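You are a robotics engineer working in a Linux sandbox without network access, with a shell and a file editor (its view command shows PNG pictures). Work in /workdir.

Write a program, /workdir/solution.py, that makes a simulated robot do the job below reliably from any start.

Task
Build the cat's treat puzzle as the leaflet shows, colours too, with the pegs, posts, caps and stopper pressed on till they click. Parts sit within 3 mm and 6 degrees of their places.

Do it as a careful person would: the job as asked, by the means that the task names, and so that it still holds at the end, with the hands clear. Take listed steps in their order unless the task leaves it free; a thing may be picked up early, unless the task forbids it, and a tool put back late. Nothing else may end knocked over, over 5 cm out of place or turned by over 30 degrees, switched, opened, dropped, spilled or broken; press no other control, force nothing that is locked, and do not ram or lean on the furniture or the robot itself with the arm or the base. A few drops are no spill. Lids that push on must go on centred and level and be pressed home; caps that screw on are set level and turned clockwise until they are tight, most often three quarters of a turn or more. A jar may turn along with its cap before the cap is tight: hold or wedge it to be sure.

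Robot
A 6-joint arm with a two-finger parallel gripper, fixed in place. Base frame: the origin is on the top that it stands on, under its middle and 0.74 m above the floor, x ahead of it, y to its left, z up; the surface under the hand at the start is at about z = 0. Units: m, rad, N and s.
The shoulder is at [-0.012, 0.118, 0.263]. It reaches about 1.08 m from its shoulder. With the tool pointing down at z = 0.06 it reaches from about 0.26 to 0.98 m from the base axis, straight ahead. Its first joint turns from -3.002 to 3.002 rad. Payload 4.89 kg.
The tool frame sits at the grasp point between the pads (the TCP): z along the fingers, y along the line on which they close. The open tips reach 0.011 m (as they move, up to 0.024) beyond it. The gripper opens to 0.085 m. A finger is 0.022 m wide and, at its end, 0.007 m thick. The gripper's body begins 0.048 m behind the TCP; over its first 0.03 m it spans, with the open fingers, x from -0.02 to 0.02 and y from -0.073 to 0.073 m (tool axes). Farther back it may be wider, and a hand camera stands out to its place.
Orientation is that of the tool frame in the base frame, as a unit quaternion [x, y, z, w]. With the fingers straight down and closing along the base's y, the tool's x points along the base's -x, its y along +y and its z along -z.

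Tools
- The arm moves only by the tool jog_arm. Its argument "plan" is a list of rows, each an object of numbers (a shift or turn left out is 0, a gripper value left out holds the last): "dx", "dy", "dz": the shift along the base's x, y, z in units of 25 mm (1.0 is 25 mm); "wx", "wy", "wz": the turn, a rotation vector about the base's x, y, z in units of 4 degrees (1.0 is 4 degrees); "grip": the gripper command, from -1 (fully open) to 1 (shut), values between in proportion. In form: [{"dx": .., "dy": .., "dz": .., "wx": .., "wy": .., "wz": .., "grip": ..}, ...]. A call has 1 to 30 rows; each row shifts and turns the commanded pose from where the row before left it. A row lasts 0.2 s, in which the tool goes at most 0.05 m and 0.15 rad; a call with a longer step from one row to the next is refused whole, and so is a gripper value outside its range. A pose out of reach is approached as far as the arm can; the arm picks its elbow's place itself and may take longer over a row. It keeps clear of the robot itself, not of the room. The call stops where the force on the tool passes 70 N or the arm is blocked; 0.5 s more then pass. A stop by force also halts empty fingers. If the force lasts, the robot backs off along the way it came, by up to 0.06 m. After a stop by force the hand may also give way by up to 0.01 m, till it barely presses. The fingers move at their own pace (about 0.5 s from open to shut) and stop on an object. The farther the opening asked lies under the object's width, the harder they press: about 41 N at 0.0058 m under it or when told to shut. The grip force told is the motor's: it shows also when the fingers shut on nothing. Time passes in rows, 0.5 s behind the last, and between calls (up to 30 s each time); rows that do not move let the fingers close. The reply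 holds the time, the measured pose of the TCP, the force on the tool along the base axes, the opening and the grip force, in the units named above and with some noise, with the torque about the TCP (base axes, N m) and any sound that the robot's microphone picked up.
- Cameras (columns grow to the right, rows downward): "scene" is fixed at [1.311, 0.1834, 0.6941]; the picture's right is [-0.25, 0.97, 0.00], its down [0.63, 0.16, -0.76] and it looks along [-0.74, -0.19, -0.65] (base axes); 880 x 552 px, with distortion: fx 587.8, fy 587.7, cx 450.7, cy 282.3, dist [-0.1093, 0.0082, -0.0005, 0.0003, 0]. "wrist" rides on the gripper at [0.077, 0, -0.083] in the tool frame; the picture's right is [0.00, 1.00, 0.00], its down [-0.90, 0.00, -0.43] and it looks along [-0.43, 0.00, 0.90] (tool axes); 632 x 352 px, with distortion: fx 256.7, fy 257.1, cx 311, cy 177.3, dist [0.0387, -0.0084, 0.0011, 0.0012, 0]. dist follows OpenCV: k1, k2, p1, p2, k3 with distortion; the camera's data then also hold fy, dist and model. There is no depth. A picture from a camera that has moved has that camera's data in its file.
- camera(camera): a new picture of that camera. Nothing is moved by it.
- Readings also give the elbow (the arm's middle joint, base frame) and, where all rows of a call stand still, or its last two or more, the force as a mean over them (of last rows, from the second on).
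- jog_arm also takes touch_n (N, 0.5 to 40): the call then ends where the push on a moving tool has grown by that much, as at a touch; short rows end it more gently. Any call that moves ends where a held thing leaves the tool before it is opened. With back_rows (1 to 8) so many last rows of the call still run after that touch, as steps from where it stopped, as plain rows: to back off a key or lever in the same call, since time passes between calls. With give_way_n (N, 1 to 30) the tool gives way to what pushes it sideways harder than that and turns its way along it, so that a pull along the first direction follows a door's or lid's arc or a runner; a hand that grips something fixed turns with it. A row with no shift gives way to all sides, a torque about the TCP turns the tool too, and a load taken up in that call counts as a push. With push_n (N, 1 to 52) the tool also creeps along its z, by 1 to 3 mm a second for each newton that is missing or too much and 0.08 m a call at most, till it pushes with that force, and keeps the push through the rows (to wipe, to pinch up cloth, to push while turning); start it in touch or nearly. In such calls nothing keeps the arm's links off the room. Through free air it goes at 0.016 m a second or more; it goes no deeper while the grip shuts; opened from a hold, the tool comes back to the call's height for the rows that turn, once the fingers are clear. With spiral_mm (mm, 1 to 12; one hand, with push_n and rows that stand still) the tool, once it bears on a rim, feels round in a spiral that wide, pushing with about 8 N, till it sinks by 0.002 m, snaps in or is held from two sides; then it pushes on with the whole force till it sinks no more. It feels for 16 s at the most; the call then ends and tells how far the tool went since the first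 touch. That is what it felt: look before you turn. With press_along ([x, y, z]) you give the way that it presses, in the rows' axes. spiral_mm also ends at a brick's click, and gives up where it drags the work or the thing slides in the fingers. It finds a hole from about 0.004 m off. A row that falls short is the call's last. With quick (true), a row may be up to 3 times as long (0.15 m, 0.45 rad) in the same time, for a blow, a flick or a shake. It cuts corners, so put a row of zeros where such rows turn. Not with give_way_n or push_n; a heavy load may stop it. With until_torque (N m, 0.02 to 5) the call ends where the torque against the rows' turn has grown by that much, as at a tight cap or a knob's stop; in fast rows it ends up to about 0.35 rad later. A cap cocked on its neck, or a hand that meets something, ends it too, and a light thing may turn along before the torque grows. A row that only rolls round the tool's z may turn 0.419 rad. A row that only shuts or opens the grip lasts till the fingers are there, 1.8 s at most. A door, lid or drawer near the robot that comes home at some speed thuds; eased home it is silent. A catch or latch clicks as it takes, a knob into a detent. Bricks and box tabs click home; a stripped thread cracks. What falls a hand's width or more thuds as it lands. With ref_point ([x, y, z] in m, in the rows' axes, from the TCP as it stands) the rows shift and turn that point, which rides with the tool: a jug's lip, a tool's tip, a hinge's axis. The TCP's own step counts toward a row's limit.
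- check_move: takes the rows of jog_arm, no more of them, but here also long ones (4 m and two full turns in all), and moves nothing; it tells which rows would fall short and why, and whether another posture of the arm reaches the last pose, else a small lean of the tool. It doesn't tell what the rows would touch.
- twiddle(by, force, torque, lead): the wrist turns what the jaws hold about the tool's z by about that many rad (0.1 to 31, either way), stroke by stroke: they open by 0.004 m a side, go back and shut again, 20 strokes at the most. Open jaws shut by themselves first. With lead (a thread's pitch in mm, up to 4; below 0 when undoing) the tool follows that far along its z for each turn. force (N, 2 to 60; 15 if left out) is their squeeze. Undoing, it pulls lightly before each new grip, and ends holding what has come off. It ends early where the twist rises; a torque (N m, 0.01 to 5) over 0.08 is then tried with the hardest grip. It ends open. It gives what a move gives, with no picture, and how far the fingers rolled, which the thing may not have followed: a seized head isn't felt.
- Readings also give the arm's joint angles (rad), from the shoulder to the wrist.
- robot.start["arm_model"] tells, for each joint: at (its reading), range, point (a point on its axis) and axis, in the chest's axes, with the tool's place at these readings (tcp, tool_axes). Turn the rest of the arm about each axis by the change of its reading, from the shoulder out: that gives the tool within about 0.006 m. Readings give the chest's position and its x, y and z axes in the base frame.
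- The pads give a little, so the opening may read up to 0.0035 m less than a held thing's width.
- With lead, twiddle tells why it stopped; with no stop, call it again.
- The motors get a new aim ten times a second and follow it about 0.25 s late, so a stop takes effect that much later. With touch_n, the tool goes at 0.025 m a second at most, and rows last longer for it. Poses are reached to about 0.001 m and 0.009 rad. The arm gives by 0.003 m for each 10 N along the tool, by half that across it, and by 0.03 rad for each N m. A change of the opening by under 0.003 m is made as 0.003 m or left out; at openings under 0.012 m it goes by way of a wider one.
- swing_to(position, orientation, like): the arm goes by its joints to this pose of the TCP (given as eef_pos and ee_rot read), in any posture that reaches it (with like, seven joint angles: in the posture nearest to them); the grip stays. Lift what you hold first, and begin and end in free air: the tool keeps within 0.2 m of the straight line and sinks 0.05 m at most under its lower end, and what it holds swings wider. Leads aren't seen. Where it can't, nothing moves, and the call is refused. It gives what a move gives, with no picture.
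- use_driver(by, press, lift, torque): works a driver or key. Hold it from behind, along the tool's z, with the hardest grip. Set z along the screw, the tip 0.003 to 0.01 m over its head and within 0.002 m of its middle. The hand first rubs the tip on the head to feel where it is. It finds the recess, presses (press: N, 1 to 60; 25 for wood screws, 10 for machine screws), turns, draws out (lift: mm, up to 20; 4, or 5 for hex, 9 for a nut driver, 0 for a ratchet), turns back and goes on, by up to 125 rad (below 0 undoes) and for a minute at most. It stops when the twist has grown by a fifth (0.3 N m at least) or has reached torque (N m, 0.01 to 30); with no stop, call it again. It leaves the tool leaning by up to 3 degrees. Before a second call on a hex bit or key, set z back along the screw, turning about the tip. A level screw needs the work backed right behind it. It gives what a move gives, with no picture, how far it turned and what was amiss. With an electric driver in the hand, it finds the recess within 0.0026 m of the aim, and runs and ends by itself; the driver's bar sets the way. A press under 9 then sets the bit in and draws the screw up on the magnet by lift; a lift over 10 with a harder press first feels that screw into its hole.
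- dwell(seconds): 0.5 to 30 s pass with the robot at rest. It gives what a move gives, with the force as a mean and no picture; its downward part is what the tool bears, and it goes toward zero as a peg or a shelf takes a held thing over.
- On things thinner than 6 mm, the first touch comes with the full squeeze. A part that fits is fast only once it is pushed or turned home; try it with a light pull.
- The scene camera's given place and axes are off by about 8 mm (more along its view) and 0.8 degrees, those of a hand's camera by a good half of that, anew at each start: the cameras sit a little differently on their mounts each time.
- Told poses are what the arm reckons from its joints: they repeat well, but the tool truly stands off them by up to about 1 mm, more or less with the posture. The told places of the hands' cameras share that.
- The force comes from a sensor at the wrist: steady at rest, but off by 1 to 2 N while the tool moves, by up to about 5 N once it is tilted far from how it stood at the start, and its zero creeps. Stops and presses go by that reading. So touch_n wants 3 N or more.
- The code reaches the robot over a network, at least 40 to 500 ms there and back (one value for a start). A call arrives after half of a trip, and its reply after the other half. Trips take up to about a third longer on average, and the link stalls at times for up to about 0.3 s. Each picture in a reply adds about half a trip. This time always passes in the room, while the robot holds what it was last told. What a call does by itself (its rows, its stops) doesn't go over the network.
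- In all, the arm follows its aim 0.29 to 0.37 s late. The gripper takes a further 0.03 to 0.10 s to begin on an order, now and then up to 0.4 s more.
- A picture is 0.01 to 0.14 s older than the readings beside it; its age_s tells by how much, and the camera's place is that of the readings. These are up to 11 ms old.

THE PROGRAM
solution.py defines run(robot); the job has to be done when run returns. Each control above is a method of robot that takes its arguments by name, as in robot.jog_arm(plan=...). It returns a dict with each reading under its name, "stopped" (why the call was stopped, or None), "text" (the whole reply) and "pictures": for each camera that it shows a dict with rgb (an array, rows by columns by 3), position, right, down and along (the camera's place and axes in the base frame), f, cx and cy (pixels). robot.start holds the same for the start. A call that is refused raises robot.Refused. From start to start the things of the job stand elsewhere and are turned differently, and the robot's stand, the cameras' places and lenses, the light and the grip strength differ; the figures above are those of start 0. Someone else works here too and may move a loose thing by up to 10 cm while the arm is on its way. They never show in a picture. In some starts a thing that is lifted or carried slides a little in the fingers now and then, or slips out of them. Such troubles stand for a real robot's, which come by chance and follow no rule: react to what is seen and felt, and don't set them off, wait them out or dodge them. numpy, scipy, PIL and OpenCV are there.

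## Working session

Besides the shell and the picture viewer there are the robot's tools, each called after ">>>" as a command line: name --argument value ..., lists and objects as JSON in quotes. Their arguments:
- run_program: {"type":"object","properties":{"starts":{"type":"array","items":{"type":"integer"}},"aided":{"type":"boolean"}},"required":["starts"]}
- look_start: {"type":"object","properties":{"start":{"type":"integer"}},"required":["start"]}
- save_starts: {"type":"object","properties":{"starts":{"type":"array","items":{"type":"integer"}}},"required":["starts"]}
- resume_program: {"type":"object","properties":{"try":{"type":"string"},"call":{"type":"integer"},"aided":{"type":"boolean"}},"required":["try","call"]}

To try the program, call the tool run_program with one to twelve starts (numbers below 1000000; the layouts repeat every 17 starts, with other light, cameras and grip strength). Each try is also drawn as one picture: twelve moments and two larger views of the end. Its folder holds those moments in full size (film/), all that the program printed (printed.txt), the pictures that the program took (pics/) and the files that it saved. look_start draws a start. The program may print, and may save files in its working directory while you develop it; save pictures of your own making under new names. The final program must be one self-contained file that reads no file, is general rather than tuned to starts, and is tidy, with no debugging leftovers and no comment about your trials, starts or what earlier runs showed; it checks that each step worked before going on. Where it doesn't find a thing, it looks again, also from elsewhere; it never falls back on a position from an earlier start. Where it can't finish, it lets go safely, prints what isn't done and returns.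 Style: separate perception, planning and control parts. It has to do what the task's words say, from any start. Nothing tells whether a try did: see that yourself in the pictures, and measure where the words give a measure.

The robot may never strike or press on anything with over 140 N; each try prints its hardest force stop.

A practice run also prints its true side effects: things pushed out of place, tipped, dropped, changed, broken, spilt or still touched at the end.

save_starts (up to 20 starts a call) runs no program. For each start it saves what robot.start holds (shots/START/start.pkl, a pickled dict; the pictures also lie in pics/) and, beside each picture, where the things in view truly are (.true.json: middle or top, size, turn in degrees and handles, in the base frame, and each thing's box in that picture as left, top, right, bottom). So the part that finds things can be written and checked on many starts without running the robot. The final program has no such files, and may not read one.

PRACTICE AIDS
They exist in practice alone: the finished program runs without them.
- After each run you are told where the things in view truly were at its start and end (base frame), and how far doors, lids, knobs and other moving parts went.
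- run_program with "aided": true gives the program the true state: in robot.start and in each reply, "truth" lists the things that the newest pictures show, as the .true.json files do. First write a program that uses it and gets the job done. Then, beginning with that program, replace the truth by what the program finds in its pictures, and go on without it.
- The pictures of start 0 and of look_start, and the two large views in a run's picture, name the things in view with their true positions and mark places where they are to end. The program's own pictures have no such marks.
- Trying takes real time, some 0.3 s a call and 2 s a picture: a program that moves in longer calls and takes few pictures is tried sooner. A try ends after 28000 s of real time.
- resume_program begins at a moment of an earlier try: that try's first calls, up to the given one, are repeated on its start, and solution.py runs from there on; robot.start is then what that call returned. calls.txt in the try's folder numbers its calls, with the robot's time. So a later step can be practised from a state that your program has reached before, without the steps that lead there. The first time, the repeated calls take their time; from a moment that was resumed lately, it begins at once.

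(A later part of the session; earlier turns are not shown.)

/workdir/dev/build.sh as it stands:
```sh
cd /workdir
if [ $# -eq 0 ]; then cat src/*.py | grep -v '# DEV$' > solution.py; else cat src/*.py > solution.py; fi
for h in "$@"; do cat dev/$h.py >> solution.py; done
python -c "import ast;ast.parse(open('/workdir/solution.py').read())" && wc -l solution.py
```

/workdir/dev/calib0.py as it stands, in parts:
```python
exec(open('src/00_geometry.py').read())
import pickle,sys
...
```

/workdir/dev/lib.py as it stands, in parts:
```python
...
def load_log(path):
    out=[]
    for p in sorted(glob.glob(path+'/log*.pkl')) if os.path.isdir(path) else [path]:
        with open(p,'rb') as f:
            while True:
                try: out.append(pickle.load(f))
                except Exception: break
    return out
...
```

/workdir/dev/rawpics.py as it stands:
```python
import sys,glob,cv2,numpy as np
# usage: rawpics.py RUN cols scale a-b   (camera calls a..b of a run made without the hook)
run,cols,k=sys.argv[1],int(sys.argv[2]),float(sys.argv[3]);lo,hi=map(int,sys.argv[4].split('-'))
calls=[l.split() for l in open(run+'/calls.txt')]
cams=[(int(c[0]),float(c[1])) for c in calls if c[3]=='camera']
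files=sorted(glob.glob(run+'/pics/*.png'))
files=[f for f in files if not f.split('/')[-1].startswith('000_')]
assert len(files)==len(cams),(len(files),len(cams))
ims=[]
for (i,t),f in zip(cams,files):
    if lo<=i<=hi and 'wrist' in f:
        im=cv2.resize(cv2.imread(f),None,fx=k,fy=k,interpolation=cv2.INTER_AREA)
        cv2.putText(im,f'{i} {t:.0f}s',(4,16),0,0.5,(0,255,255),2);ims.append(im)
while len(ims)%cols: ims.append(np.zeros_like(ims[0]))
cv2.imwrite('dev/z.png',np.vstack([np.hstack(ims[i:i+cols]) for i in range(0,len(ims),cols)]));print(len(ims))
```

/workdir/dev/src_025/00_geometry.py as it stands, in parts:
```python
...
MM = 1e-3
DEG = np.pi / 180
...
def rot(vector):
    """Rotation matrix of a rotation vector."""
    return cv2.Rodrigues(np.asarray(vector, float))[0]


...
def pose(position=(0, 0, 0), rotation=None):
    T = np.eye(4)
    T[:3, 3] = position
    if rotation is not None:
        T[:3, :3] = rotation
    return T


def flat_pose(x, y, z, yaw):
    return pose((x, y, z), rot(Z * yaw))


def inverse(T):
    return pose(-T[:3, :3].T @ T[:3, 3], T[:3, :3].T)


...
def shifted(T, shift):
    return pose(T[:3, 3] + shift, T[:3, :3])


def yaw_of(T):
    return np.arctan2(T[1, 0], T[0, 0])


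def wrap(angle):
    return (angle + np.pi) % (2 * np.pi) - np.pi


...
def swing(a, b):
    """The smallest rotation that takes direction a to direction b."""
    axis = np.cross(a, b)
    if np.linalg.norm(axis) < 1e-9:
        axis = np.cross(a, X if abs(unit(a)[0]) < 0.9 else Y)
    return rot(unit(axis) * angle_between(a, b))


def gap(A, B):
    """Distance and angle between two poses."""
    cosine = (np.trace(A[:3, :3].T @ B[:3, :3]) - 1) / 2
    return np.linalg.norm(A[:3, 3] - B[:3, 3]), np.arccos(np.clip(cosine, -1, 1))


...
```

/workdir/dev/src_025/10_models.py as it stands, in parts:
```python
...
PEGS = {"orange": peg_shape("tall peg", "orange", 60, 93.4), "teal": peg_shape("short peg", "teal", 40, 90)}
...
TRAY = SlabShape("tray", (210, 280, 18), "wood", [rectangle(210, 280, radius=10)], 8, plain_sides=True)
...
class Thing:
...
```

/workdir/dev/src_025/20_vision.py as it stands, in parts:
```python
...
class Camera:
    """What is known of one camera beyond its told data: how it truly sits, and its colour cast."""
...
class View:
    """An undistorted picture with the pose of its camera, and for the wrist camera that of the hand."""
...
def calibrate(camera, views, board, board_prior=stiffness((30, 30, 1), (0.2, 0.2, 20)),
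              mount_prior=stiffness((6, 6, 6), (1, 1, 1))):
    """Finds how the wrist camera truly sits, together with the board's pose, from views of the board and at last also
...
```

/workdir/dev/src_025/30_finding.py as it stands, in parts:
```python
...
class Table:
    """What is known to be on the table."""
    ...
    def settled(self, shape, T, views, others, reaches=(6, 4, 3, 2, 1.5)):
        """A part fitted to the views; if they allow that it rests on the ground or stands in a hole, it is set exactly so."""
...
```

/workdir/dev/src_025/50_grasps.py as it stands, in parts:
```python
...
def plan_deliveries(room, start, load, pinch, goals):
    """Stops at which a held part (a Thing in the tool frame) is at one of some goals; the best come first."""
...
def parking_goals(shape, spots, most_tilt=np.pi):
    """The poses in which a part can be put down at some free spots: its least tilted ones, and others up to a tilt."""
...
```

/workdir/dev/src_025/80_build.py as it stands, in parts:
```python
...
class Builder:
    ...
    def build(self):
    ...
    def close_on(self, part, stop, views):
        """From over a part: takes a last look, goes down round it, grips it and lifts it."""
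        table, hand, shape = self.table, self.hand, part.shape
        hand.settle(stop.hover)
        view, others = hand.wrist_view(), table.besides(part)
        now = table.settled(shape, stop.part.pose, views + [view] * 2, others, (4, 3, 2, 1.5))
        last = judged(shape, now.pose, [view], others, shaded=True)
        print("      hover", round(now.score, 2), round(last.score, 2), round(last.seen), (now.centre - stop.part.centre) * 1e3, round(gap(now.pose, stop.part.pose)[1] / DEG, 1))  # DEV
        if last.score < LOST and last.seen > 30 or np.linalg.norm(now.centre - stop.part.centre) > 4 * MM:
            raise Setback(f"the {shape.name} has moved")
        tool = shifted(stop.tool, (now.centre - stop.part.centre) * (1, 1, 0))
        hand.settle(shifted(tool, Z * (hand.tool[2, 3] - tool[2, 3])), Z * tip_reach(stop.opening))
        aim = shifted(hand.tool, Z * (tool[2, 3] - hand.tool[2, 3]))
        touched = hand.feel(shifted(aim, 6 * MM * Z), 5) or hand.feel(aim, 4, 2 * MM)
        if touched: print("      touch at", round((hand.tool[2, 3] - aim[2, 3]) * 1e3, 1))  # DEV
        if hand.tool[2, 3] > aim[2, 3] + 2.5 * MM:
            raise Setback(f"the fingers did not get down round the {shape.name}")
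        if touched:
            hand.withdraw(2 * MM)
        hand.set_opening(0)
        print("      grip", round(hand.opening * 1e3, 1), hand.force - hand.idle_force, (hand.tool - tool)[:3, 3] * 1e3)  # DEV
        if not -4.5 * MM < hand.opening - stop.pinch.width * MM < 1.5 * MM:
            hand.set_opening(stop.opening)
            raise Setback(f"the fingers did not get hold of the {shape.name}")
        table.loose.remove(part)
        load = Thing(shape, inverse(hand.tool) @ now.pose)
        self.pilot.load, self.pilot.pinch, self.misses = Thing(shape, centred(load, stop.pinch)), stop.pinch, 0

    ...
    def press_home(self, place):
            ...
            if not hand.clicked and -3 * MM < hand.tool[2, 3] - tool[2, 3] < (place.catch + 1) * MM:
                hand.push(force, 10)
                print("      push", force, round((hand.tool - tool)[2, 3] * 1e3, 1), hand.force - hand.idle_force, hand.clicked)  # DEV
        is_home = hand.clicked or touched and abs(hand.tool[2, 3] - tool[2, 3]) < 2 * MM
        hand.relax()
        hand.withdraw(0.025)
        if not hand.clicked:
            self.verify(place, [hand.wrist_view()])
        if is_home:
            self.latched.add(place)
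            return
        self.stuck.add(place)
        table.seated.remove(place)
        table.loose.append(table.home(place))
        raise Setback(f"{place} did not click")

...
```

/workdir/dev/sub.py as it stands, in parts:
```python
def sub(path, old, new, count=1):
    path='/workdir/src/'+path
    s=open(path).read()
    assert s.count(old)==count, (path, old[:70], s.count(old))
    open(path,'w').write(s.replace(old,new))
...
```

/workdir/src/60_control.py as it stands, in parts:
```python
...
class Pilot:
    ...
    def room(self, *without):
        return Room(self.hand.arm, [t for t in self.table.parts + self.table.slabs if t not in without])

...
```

```bash
cd /workdir && cat dev/lib.py | head -40; cat dev/sub.py; cat > dev/t_park.py <<'E'
exec(open('/workdir/dev/lib.py').read())
class Done(BaseException): pass
class Replay:
    class Refused(Exception): pass
    def __init__(s,L): s.L,s.i=L,0; s.start=s.dec(L[0][2])
    def dec(s,r):
        if not isinstance(r,dict): raise s.Refused(r)
        r=dict(r);r['pictures']={c:{**p,'rgb':cv2.imdecode(p['rgb'],1)} for c,p in (r.get('pictures') or {}).items()};return r
    def __getattr__(s,name):
        def call(**a):
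            s.i+=1;n,_,r=s.L[s.i];assert n==name,(s.i,n,name);return s.dec(r)
        return call
R=Replay(load_log(sys.argv[1]));_p=print
def print(*a): pass
def park(self,places=()):
    if R.i<int(sys.argv[2]): return _park(self,places)
    hand,pilot=self.hand,self.pilot;load=pilot.load
    _p(R.i,load.shape.name,pilot.pinch.width,'spots',np.round(self.spots,3).tolist())
    _p('part axes in tool\n',load.pose.round(3))
    for dz in (-2,-1,0,1,2):
        row=[]
        for spin in range(-60,61,10):
            L=Thing(load.shape,shifted(load.pose,Z*dz*MM)@flat_pose(0,0,0,spin*DEG))
            row.append(len(list(plan_deliveries(pilot.room(),hand.tool,L,pilot.pinch,parking_goals(L.shape,self.spots)))))
        _p('dz',dz,row)
    raise Done
_park,Builder.park=Builder.park,park
try: Builder(R).build()
except Done: pass
E
export OMP_NUM_THREADS=1; time python dev/t_park.py runs/026_start301 610
```

```text
import glob,pickle,json,sys,time,os
for _f in sorted(glob.glob('/workdir/src/*.py')): exec(compile(open(_f).read(),_f,'exec'))
np.set_printoptions(suppress=True,linewidth=160,precision=2)
def draw(view,things,k=1,others=()):
    im=cv2.resize(view.rgb[:,:,::-1],None,fx=k,fy=k,interpolation=cv2.INTER_CUBIC)
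    for t in things:
        P,tg,w=t.shape.visible_edges(to_local(t.pose,view.eye));P,uv,n=projected(view,t.pose,P,tg)
        if not len(P): continue
        ok=view.unhidden(P,[o for o in others if o is not t])
        for q,ww in zip(uv[ok],w[ok]): cv2.circle(im,(int((q[0]+.5)*k),int((q[1]+.5)*k)),0 if k<2 else 1,(255,0,255) if ww==1 else (255,255,0),-1)
    return im
def grid(ims,cols,out='/workdir/dev/z.png'):
    h=max(i.shape[0] for i in ims);w=max(i.shape[1] for i in ims)
    ims=[np.pad(i,((0,h-i.shape[0]),(0,w-i.shape[1]),(0,0))) for i in ims]
    while len(ims)%cols: ims.append(np.zeros_like(ims[0]))
    cv2.imwrite(out,np.vstack([np.hstack(ims[i:i+cols]) for i in range(0,len(ims),cols)]))
def label(im,s):
    im=np.ascontiguousarray(im);cv2.putText(im,str(s),(3,13),0,0.45,(0,0,0),3);cv2.putText(im,str(s),(3,13),0,0.45,(255,255,255),1);return im
def truth(s): return json.load(open(f'/workdir/shots/{s%17}/pics/000_scene.true.json'))['things']
def load_log(path):
    out=[]
    for p in sorted(glob.glob(path+'/log*.pkl')) if os.path.isdir(path) else [path]:
        with open(p,'rb') as f:
            while True:
                try: out.append(pickle.load(f))
                except Exception: break
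    return out
def decoded(reply):
    return {**reply,'pictures':{c:{**p,'rgb':cv2.imdecode(p['rgb'],1)} for c,p in reply['pictures'].items()}}
class EndOfLog(BaseException): pass
class Replay:
    class Refused(Exception): pass
    def __init__(s,path,until=None): s.log=load_log(path)[:until]; s.start=decoded(s.log[0][2]); s.count=0
    def __getattr__(s,name):
        def call(**a):
            s.count+=1
            if s.count>=len(s.log) or s.log[s.count][0]!=name: raise EndOfLog(f'{s.count} {name}')
            r=s.log[s.count][2]
            if isinstance(r,str): raise s.Refused(r)
            return decoded(r)
def sub(path, old, new, count=1):
    path='/workdir/src/'+path
    s=open(path).read()
    assert s.count(old)==count, (path, old[:70], s.count(old))
    open(path,'w').write(s.replace(old,new))
def between(path, start, end, new):
    path='/workdir/src/'+path
    s=open(path).read()
    assert s.count(start)==1, (path, start, s.count(start))
    i=s.index(start); j=s.index(end,i+len(start)) if end else len(s)
    open(path,'w').write(s[:i]+new+s[j:])
613 tall peg 60.0 spots [[0.393, -0.704, 0.018], [0.404, -0.804, 0.018], [0.413, -0.753, 0.018]]
part axes in tool
 [[-0.31 -0.95 -0.   -0.01]
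 [ 0.    0.   -1.    0.03]
 [ 0.95 -0.31  0.    0.02]
 [ 0.    0.    0.    1.  ]]
dz -2 [0, 0, 0, 31, 36, 36, 29, 19, 12, 7, 2, 0, 0]
dz -1 [0, 0, 20, 31, 36, 36, 29, 19, 12, 7, 2, 0, 0]
dz 0 [0, 0, 20, 31, 36, 36, 29, 19, 12, 7, 2, 0, 0]
dz 1 [0, 0, 20, 31, 36, 36, 29, 19, 12, 7, 3, 0, 0]
dz 2 [0, 11, 20, 31, 36, 36, 29, 19, 12, 7, 3, 0, 0]
real	1m30.049s
user	1m31.072s
sys	0m0.901s
```

```bash
cd /workdir && for f in runs/02[2346]_*/trace.txt; do awk '/ take /{n=$0} / hover /{ if (n ~ /peg/) print $NF}' $f; done | sort -g | awk '{a[NR]=$1} END{print NR, "peg grips; median", a[int(NR/2)], "largest:", a[NR-4],a[NR-3],a[NR-2],a[NR-1],a[NR]}'
cat > dev/t_drift.py <<'E'
exec(open('/workdir/dev/lib.py').read())
# how far the last-look fit spins the lying peg of run 025 start 301, from its saved pictures
run='runs/025_start301';calls=[l.split() for l in open(run+'/calls.txt')];cams=[int(c[0]) for c in calls if c[3]=='camera']
files=[f for f in sorted(glob.glob(run+'/pics/*.png')) if '/000_' not in f];F=dict(zip(cams,files))
cam=Camera()
def view(i):
    j=json.load(open(F[i][:-3]+'json'));j['rgb']=cv2.imread(F[i])[:,:,::-1];return View(j,cam)
board=flat_pose(.459,-.428,0,88.5*DEG)
_p=print
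def print(*a): pass
import types
pe=pad_edges
b=calibrate(cam,[view(i) for i in (606,608,610,612,785,787,789,791)],board);_p('board',round(b.score,2),cam.mount[:3,3]*1e3)
t=Table();t.board=b;t.trays=[Thing(TRAY,flat_pose(.49,-.75,0,0))];t.trays=[]
sh=PEGS['orange'];vs=[view(i) for i in (584,586,588)]
best=max((t.settled(sh,pose(np.array([.629,-.741,.008])-R@sh.centre,R),vs,[]) for R in [rot(Z*y*DEG)@rot(Y*93.4*DEG) for y in (-90,90,-83,97)]),key=lambda p:p.score)
_p('peg',round(best.score,2),best.centre*1e3)
rng=np.random.default_rng(0);out=[]
for k in range(48):
    T=shifted(best.pose,rng.normal(0,.0002,3))@flat_pose(0,0,0,k*15*DEG)
    now=t.settled(sh,T,vs+[view(596)]*2,[],(4,3,2,1.5));out.append(round(yaw_of(inverse(T)@now.pose)/DEG))
_p(sorted(out))
E
export OMP_NUM_THREADS=1; python dev/t_drift.py
```

```text
220 peg grips; median 5.4 largest: 19.7 20.9 21.1 27.0 39.2
board 0.58 [-0.91  3.79  3.34]
peg 0.8 [ 628.54 -741.1     8.66]
[-29, -28, -28, -27, -27, -26, -22, -21, -21, -21, -20, -20, -20, -20, -20, -20, -19, -19, -10, -10, -8, -5, -5, -2, 1, 4, 10, 10, 18, 19, 20, 21, 21, 21, 21, 21, 21, 21, 22, 22, 23, 24, 26, 26, 26, 26, 28, 28]
```

```bash
cd /workdir && for s in 302 303; do echo == $s; awk '$4=="camera"{printf "%s(%d) ", $1, $2}' runs/025_start$s/calls.txt | fold -w 220; echo; done; ls runs/025_start302/film runs/025_start303/film | tr '\n' ' '
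```

```text
== 302
2(2) 4(8) 6(12) 8(15) 10(19) 11(19) 13(26) 14(27) 16(30) 18(34) 20(38) 22(42) 24(49) 26(53) 28(56) 30(60) 32(66) 35(68) 38(76) 41(80) 42(102) 44(106) 46(108) 51(121) 59(139) 70(159) 73(163) 75(166) 80(175) 88(198) 98(215
) 101(220) 103(224) 105(229) 107(234) 111(243) 120(261) 126(272) 129(276) 131(279) 136(287) 147(316) 158(334) 160(336) 163(341) 165(344) 171(358) 182(384) 193(408) 196(412) 198(419) 203(430) 211(451) 224(475) 227(478) 22
9(482) 231(489) 236(502) 246(529) 258(548) 261(553) 263(557) 265(562) 272(576) 285(605) 287(608) 296(625) 300(632) 302(634) 304(640) 305(640) 307(644) 309(648) 311(650) 313(653) 315(660) 317(662) 319(666) 321(668) 323(67
1) 325(675) 327(678) 329(680) 331(685) 333(689) 337(697) 350(731) 356(742) 359(746) 361(748) 363(752) 365(761) 367(763) 371(777) 373(780) 376(785) 378(788) 383(798) 390(812) 399(827) 401(830) 404(835) 406(838) 408(843) 4
10(845) 412(851) 417(862) 429(892) 435(902) 438(906) 440(909) 442(915) 444(919) 446(922) 452(933) 463(956) 469(966) 472(972) 474(975) 476(977) 480(987) 490(1016) 500(1033) 502(1036) 505(1040) 508(1042) 513(1052) 522(1076
) 532(1096) 534(1099) 537(1103) 539(1105) 544(1117) 553(1136) 561(1149) 563(1152) 566(1156) 569(1160) 576(1172) 586(1200) 594(1213) 596(1216) 599(1220) 601(1223) 606(1235) 614(1256) 624(1272) 626(1275) 629(1280) 631(1285
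) 637(1303) 646(1325) 656(1341) 658(1344) 661(1349) 663(1354) 669(1365) 679(1389) 688(1404) 690(1407) 693(1412) 695(1414) 700(1426) 707(1441) 714(1453) 717(1457) 720(1460) 728(1475) 734(1489) 745(1508) 748(1512) 750(1516
) 755(1525) 764(1547) 775(1567) 778(1571) 781(1574) 787(1585) 795(1606) 805(1624) 808(1629) 811(1636) 817(1647) 828(1676) 842(1701) 845(1705) 847(1707) 854(1718) 864(1746) 877(1768) 879(1771) 881(1774) 883(1778) 
== 303
2(1) 4(7) 6(11) 8(15) 11(24) 12(24) 14(30) 15(30) 18(41) 20(43) 22(46) 24(50) 26(54) 28(58) 30(61) 32(63) 34(69) 36(71) 38(76) 40(80) 41(100) 43(104) 45(106) 50(117) 56(132) 66(146) 69(150) 72(152) 78(159) 86(181) 95(195
) 98(198) 100(201) 105(210) 115(238) 124(252) 126(254) 129(257) 131(259) 136(270) 143(285) 155(303) 158(306) 160(308) 166(318) 175(341) 188(364) 191(368) 193(370) 198(382) 208(405) 217(418) 220(422) 222(424) 227(436) 236
(452) 244(465) 246(467) 249(470) 251(472) 256(481) 264(502) 273(515) 275(518) 278(522) 280(524) 285(533) 296(560) 307(577) 309(579) 312(583) 315(586) 321(598) 328(615) 338(629) 340(631) 344(635) 347(641) 353(651) 364(672
) 372(684) 374(686) 377(690) 379(692) 384(703) 394(733) 403(746) 405(748) 408(752) 410(754) 416(775) 425(796) 433(809) 435(811) 438(815) 440(818) 446(830) 458(855) 467(869) 469(871) 472(875) 474(877) 476(879) 478(883) 48
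0(885) 484(894) 490(902) 493(905) 495(908) 497(913) 499(916) 501(920) 507(932) 516(960) 522(969) 525(971) 528(974) 530(978) 535(989) 537(992) 540(996) 542(999) 544(1001) 550(1012) 562(1037) 570(1050) 573(1054) 575(1057) 
577(1063) 578(1064) 580(1066) 582(1069) 584(1073) 589(1083) 603(1113) 616(1134) 619(1138) 621(1142) 623(1144) 629(1159) 642(1184) 653(1201) 656(1205) 658(1208) 663(1219) 671(1235) 683(1254) 686(1258) 688(1261) 694(1271) 
703(1293) 715(1312) 718(1315) 720(1317) 725(1326) 736(1354) 749(1375) 751(1379) 753(1382) 755(1386) 
runs/025_start302/film: 00_0s.png 01_76s.png 02_157s.png 03_288s.png 04_430s.png 05_675s.png 06_821s.png 07_1018s.png 08_1152s.png 09_1407s.png 10_1567s.png 11_1782s.png  runs/025_start303/film: 00_0s.png 01_64s.png 02_136s.png 03_254s.png 04_365s.png 05_579s.png 06_668s.png 07_855s.png 08_969s.png 09_1135s.png 10_1254s.png 11_1390s.png 
```

View /workdir/runs/025_start302/film.png

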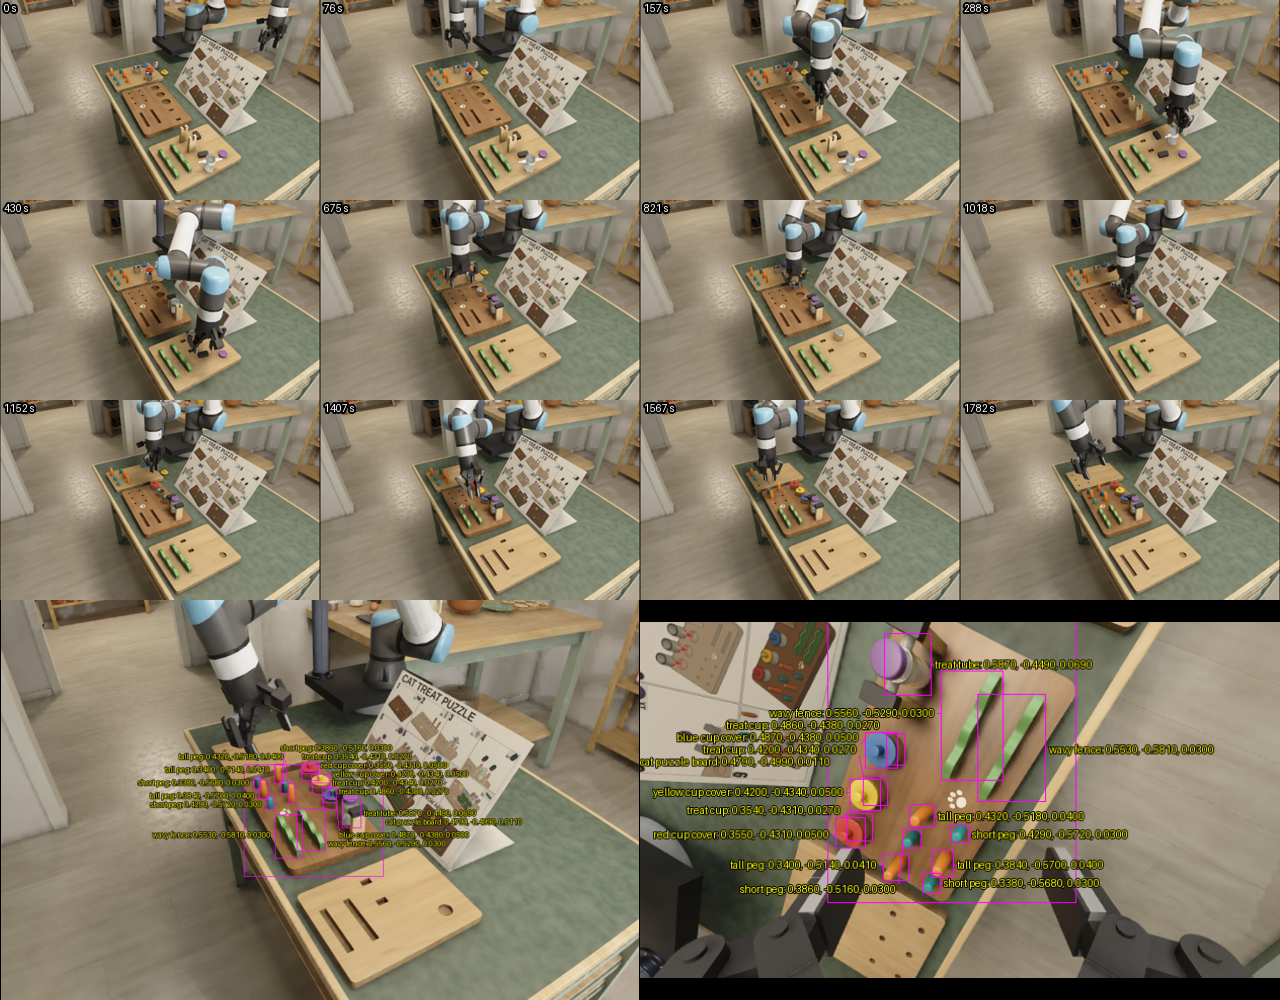

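```bash
cd /workdir && python dev/rawpics.py runs/025_start302 6 0.48 258-472 && cp dev/z.png dev/z1.png && python dev/rawpics.py runs/025_start303 5 0.5 467-590
```

```text
54
30
```

View /workdir/dev/z1.png

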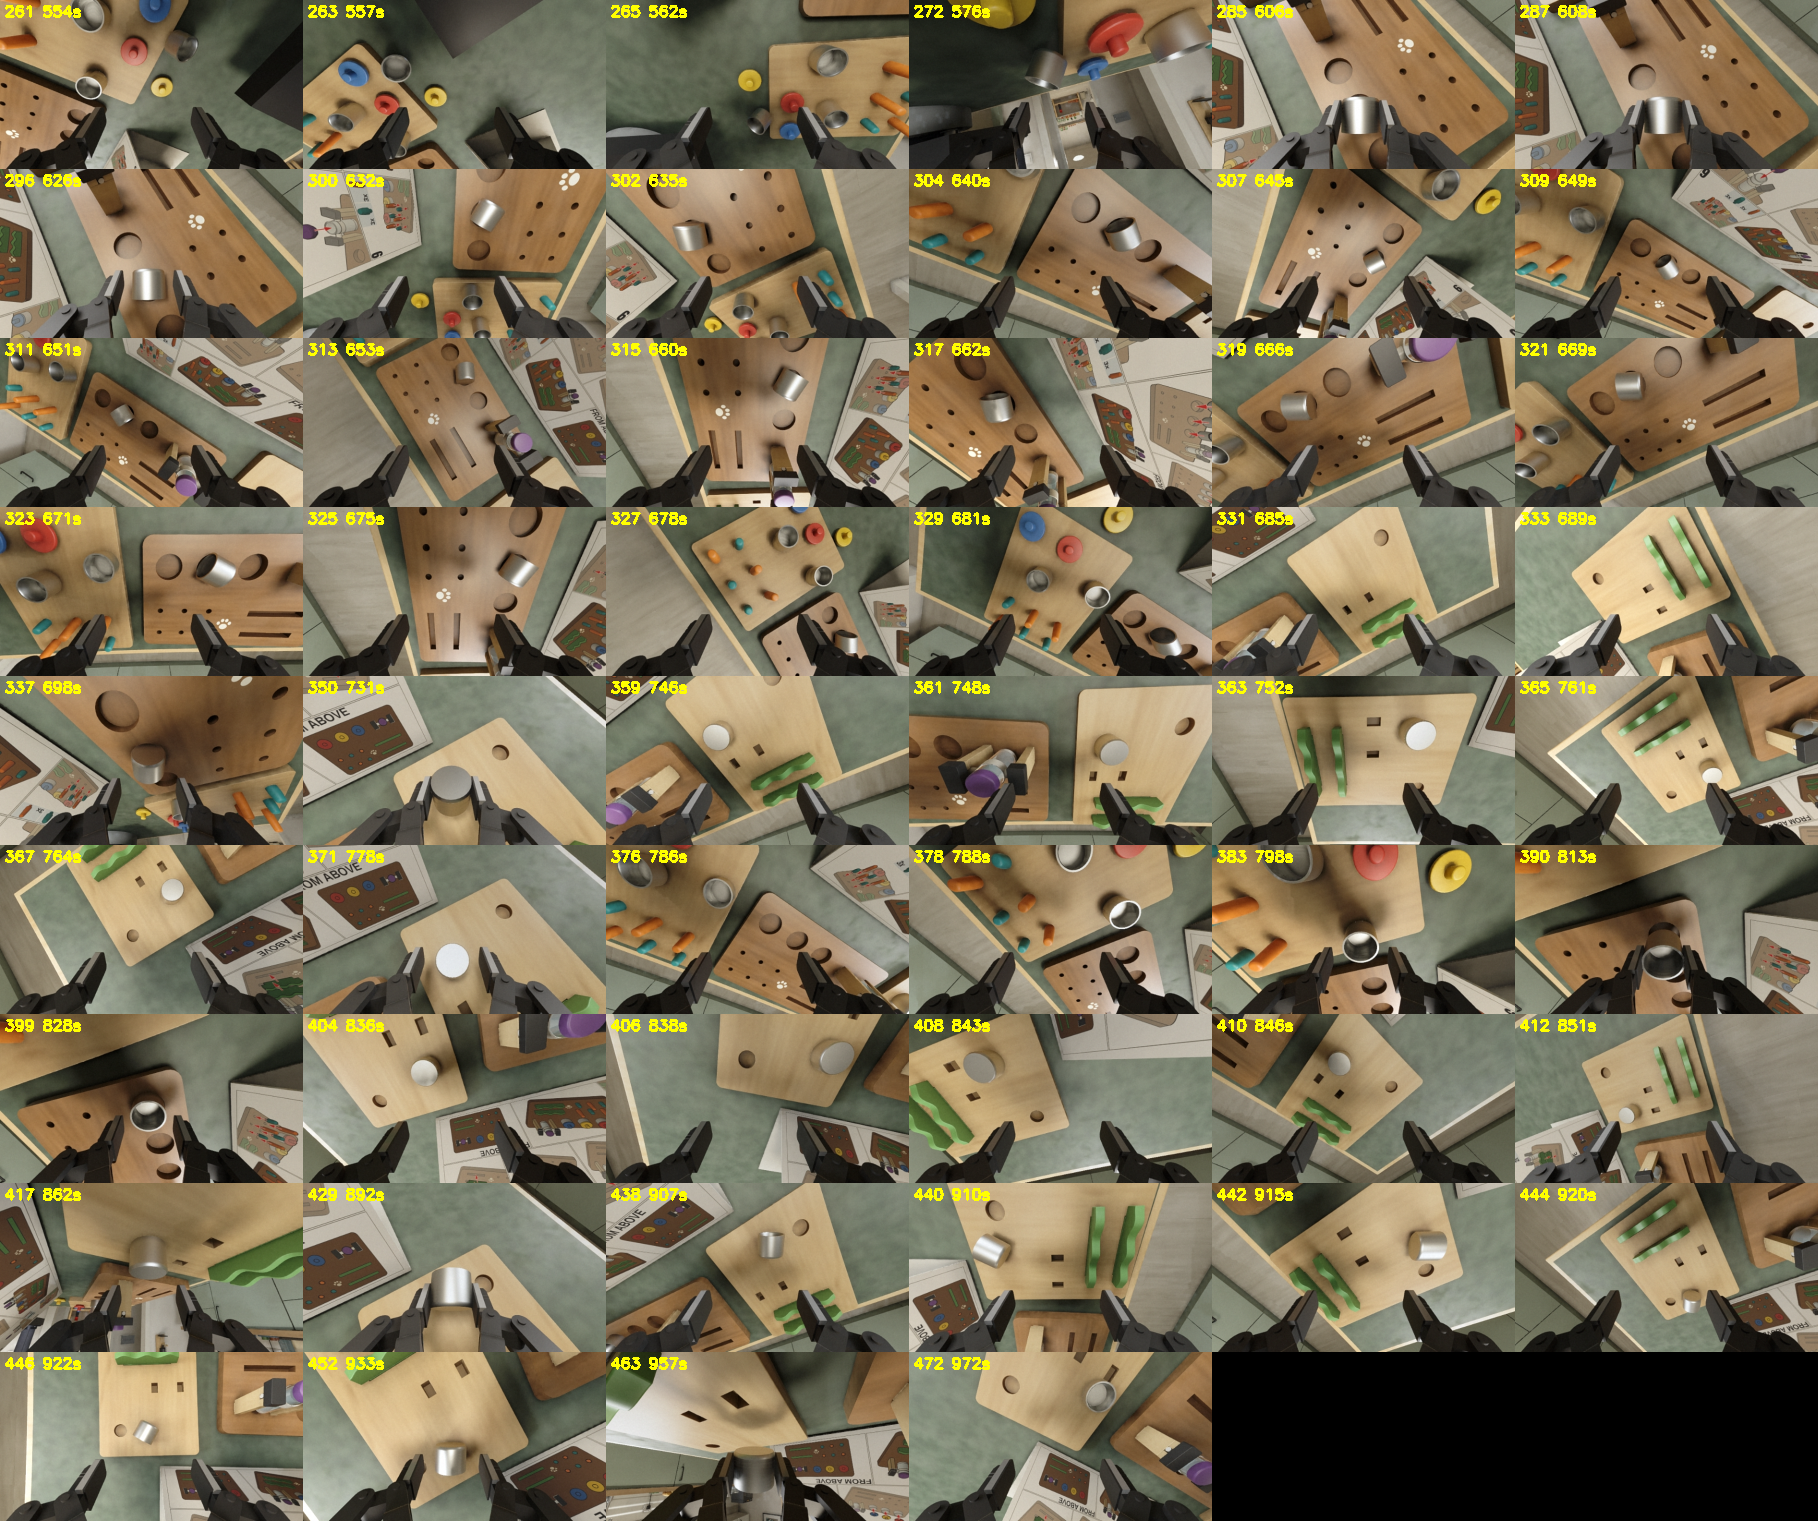

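View /workdir/dev/z.png

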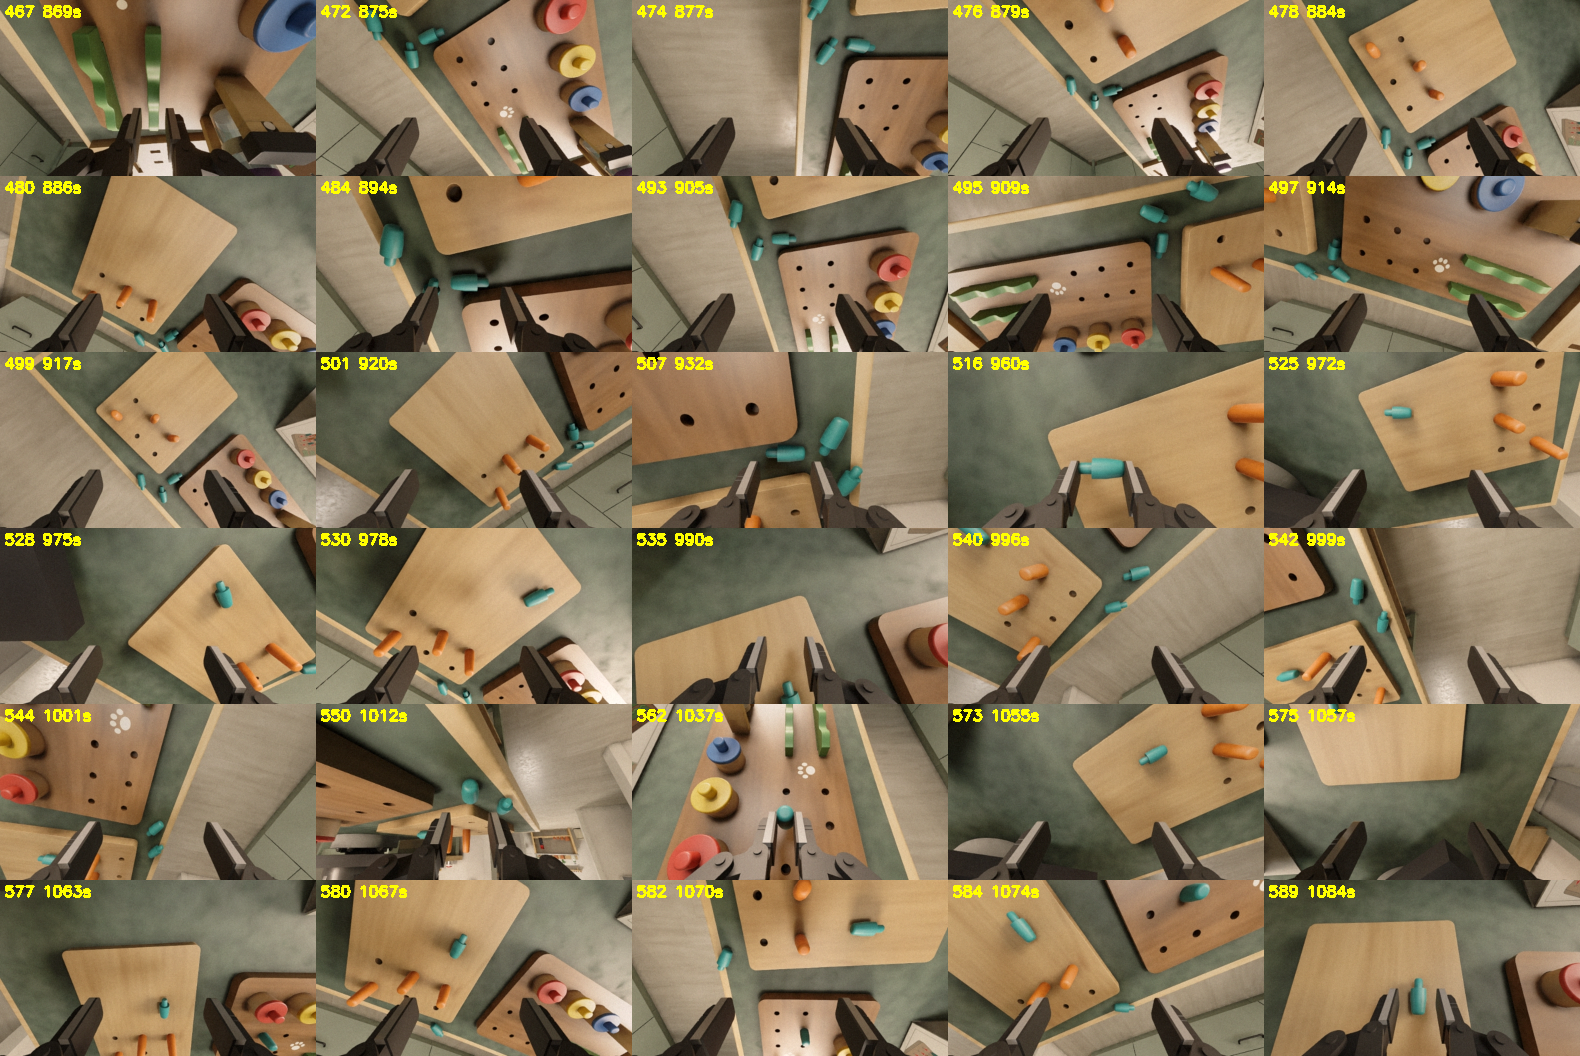

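```bash
cd /workdir && python - <<'E'
exec(open('dev/sub.py').read())
sub('80_build.py','''        now = table.settled(shape, stop.part.pose, views + [view] * 2, others, (4, 3, 2, 1.5))
''','''        now = table.settled(shape, stop.part.pose, views + [view] * 2, others, (4, 3, 2, 1.5))
        now.pose = spun_like(now.pose, stop.part.pose) if shape.is_round else now.pose
''')
sub('00_geometry.py','''def wrap(angle):
''','''def spun_like(T, model):
    """The pose spun about its own z axis to lie as near as it can to another; a round part looks the same in both."""
    return pose(T[:3, 3], swing(model[:3, 2], T[:3, 2]) @ model[:3, :3])


def wrap(angle):
''')
sub('80_build.py','''        if is_home:
            self.latched.add(place)
            return
''','''        if is_home:
            if not hand.clicked:
                print(f"{place} is pressed home, though no click was heard")
            self.latched.add(place)
            return
''')
E
diff -r dev/src_025 src; export OMP_NUM_THREADS=1
python - <<'E'
exec(open('/workdir/dev/lib.py').read())
rng=np.random.default_rng(1);worst=0
for k in range(2000):
    M=pose(rng.normal(size=3),Rotation.random(random_state=k).as_matrix());tilt=rng.normal(0,.05,2)*(k%4>0)
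    T=M@pose(rng.normal(0,.001,3),rot(np.r_[tilt,0])@rot(Z*rng.uniform(-3,3)));S=spun_like(T,M)
    assert np.allclose(S[:3,2:],T[:3,2:],atol=1e-6)
    worst=max(worst,abs(gap(S,M)[1]-np.linalg.norm(tilt)))
print('axis and place kept; spin left over at most',worst)
E
python dev/t_park.py runs/026_start301 610
```

```text
diff -r dev/src_025/00_geometry.py src/00_geometry.py
69a70,74
> def spun_like(T, model):
>     """The pose spun about its own z axis to lie as near as it can to another; a round part looks the same in both."""
>     return pose(T[:3, 3], swing(model[:3, 2], T[:3, 2]) @ model[:3, :3])
> 
> 
diff -r dev/src_025/80_build.py src/80_build.py
159a160
>         now.pose = spun_like(now.pose, stop.part.pose) if shape.is_round else now.pose
348a350,351
>             if not hand.clicked:
>                 print(f"{place} is pressed home, though no click was heard")
axis and place kept; spin left over at most 5.16191365590357e-08Traceback (most recent call last):
  File "/workdir/dev/t_park.py", line 28, in <module>
    try: Builder(R).build()
         ~~~~~~~~~~~~~~~~^^
  File "/workdir/src/80_build.py", line 39, in build
    self.do_step(step)
    ~~~~~~~~~~~~^^^^^^
  File "/workdir/src/80_build.py", line 53, in do_step
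    self.deliver(todo)
    ~~~~~~~~~~~~^^^^^^
  File "/workdir/src/80_build.py", line 190, in deliver
    if (self.misses == 3 or not stops) and self.park(places):
                                           ~~~~~~~~~^^^^^^^^
  File "/workdir/dev/t_park.py", line 16, in park
    if R.i<int(sys.argv[2]): return _park(self,places)
                                    ~~~~~^^^^^^^^^^^^^
  File "/workdir/src/80_build.py", line 370, in park
    hand.settle(shifted(stop.tool, 0.025 * Z))
    ~~~~~~~~~~~^^^^^^^^^^^^^^^^^^^^^^^^^^^^^^^
  File "/workdir/src/60_control.py", line 104, in settle
    self._jog(self._rows([self._line(goal, 0.005)]) + [STILL])
    ~~~~~~~~~^^^^^^^^^^^^^^^^^^^^^^^^^^^^^^^^^^^^^^^^^^^^^^^^^
  File "/workdir/src/60_control.py", line 52, in _jog
    self._note(self.robot.jog_arm(plan=rows[first:first + per_call], **options))
               ~~~~~~~~~~~~~~~~~~^^^^^^^^^^^^^^^^^^^^^^^^^^^^^^^^^^^^^^^^^^^^^^
  File "/workdir/dev/t_park.py", line 11, in call
    s.i+=1;n,_,r=s.L[s.i];assert n==name,(s.i,n,name);return s.dec(r)
                                 ^^^^^^^
AssertionError: (511, 'camera', 'jog_arm')
```

```bash
cd /workdir && export OMP_NUM_THREADS=1 && sed -i 's/^_park,Builder.park=Builder.park,park$/_park,Builder.park=Builder.park,park\n_spun=spun_like\ndef spun_like(T,m): return _spun(T,m) if R.i>605 else T/' dev/t_park.py && python dev/t_park.py runs/026_start301 610 && sh dev/build.sh && python dev/lint.py && grep -c -E "open\(|pickle|truth|DEV|imwrite" solution.py; cp -r src dev/src_027; cp solution.py dev/solution_027.py; md5sum solution.py
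```

```text
613 tall peg 60.0 spots [[0.393, -0.704, 0.018], [0.404, -0.804, 0.018], [0.413, -0.753, 0.018]]
part axes in tool
 [[-0.   -1.    0.   -0.01]
 [-0.   -0.   -1.    0.03]
 [ 1.   -0.   -0.    0.02]
 [ 0.    0.    0.    1.  ]]
dz -2 [0, 0, 0, 0, 24, 33, 36, 36, 27, 18, 11, 7, 3]
dz -1 [0, 0, 0, 0, 24, 34, 36, 36, 27, 18, 11, 7, 3]
dz 0 [0, 0, 0, 0, 24, 34, 36, 36, 27, 18, 11, 7, 3]
dz 1 [0, 0, 0, 12, 24, 34, 36, 36, 27, 18, 12, 7, 4]
dz 2 [0, 0, 0, 13, 24, 33, 36, 36, 27, 18, 12, 7, 4]
2847 solution.py
undefined []
attrs []
unused ['run']
long []
0
64e2ddab85ec134f65d0a966c138569c  solution.py
```

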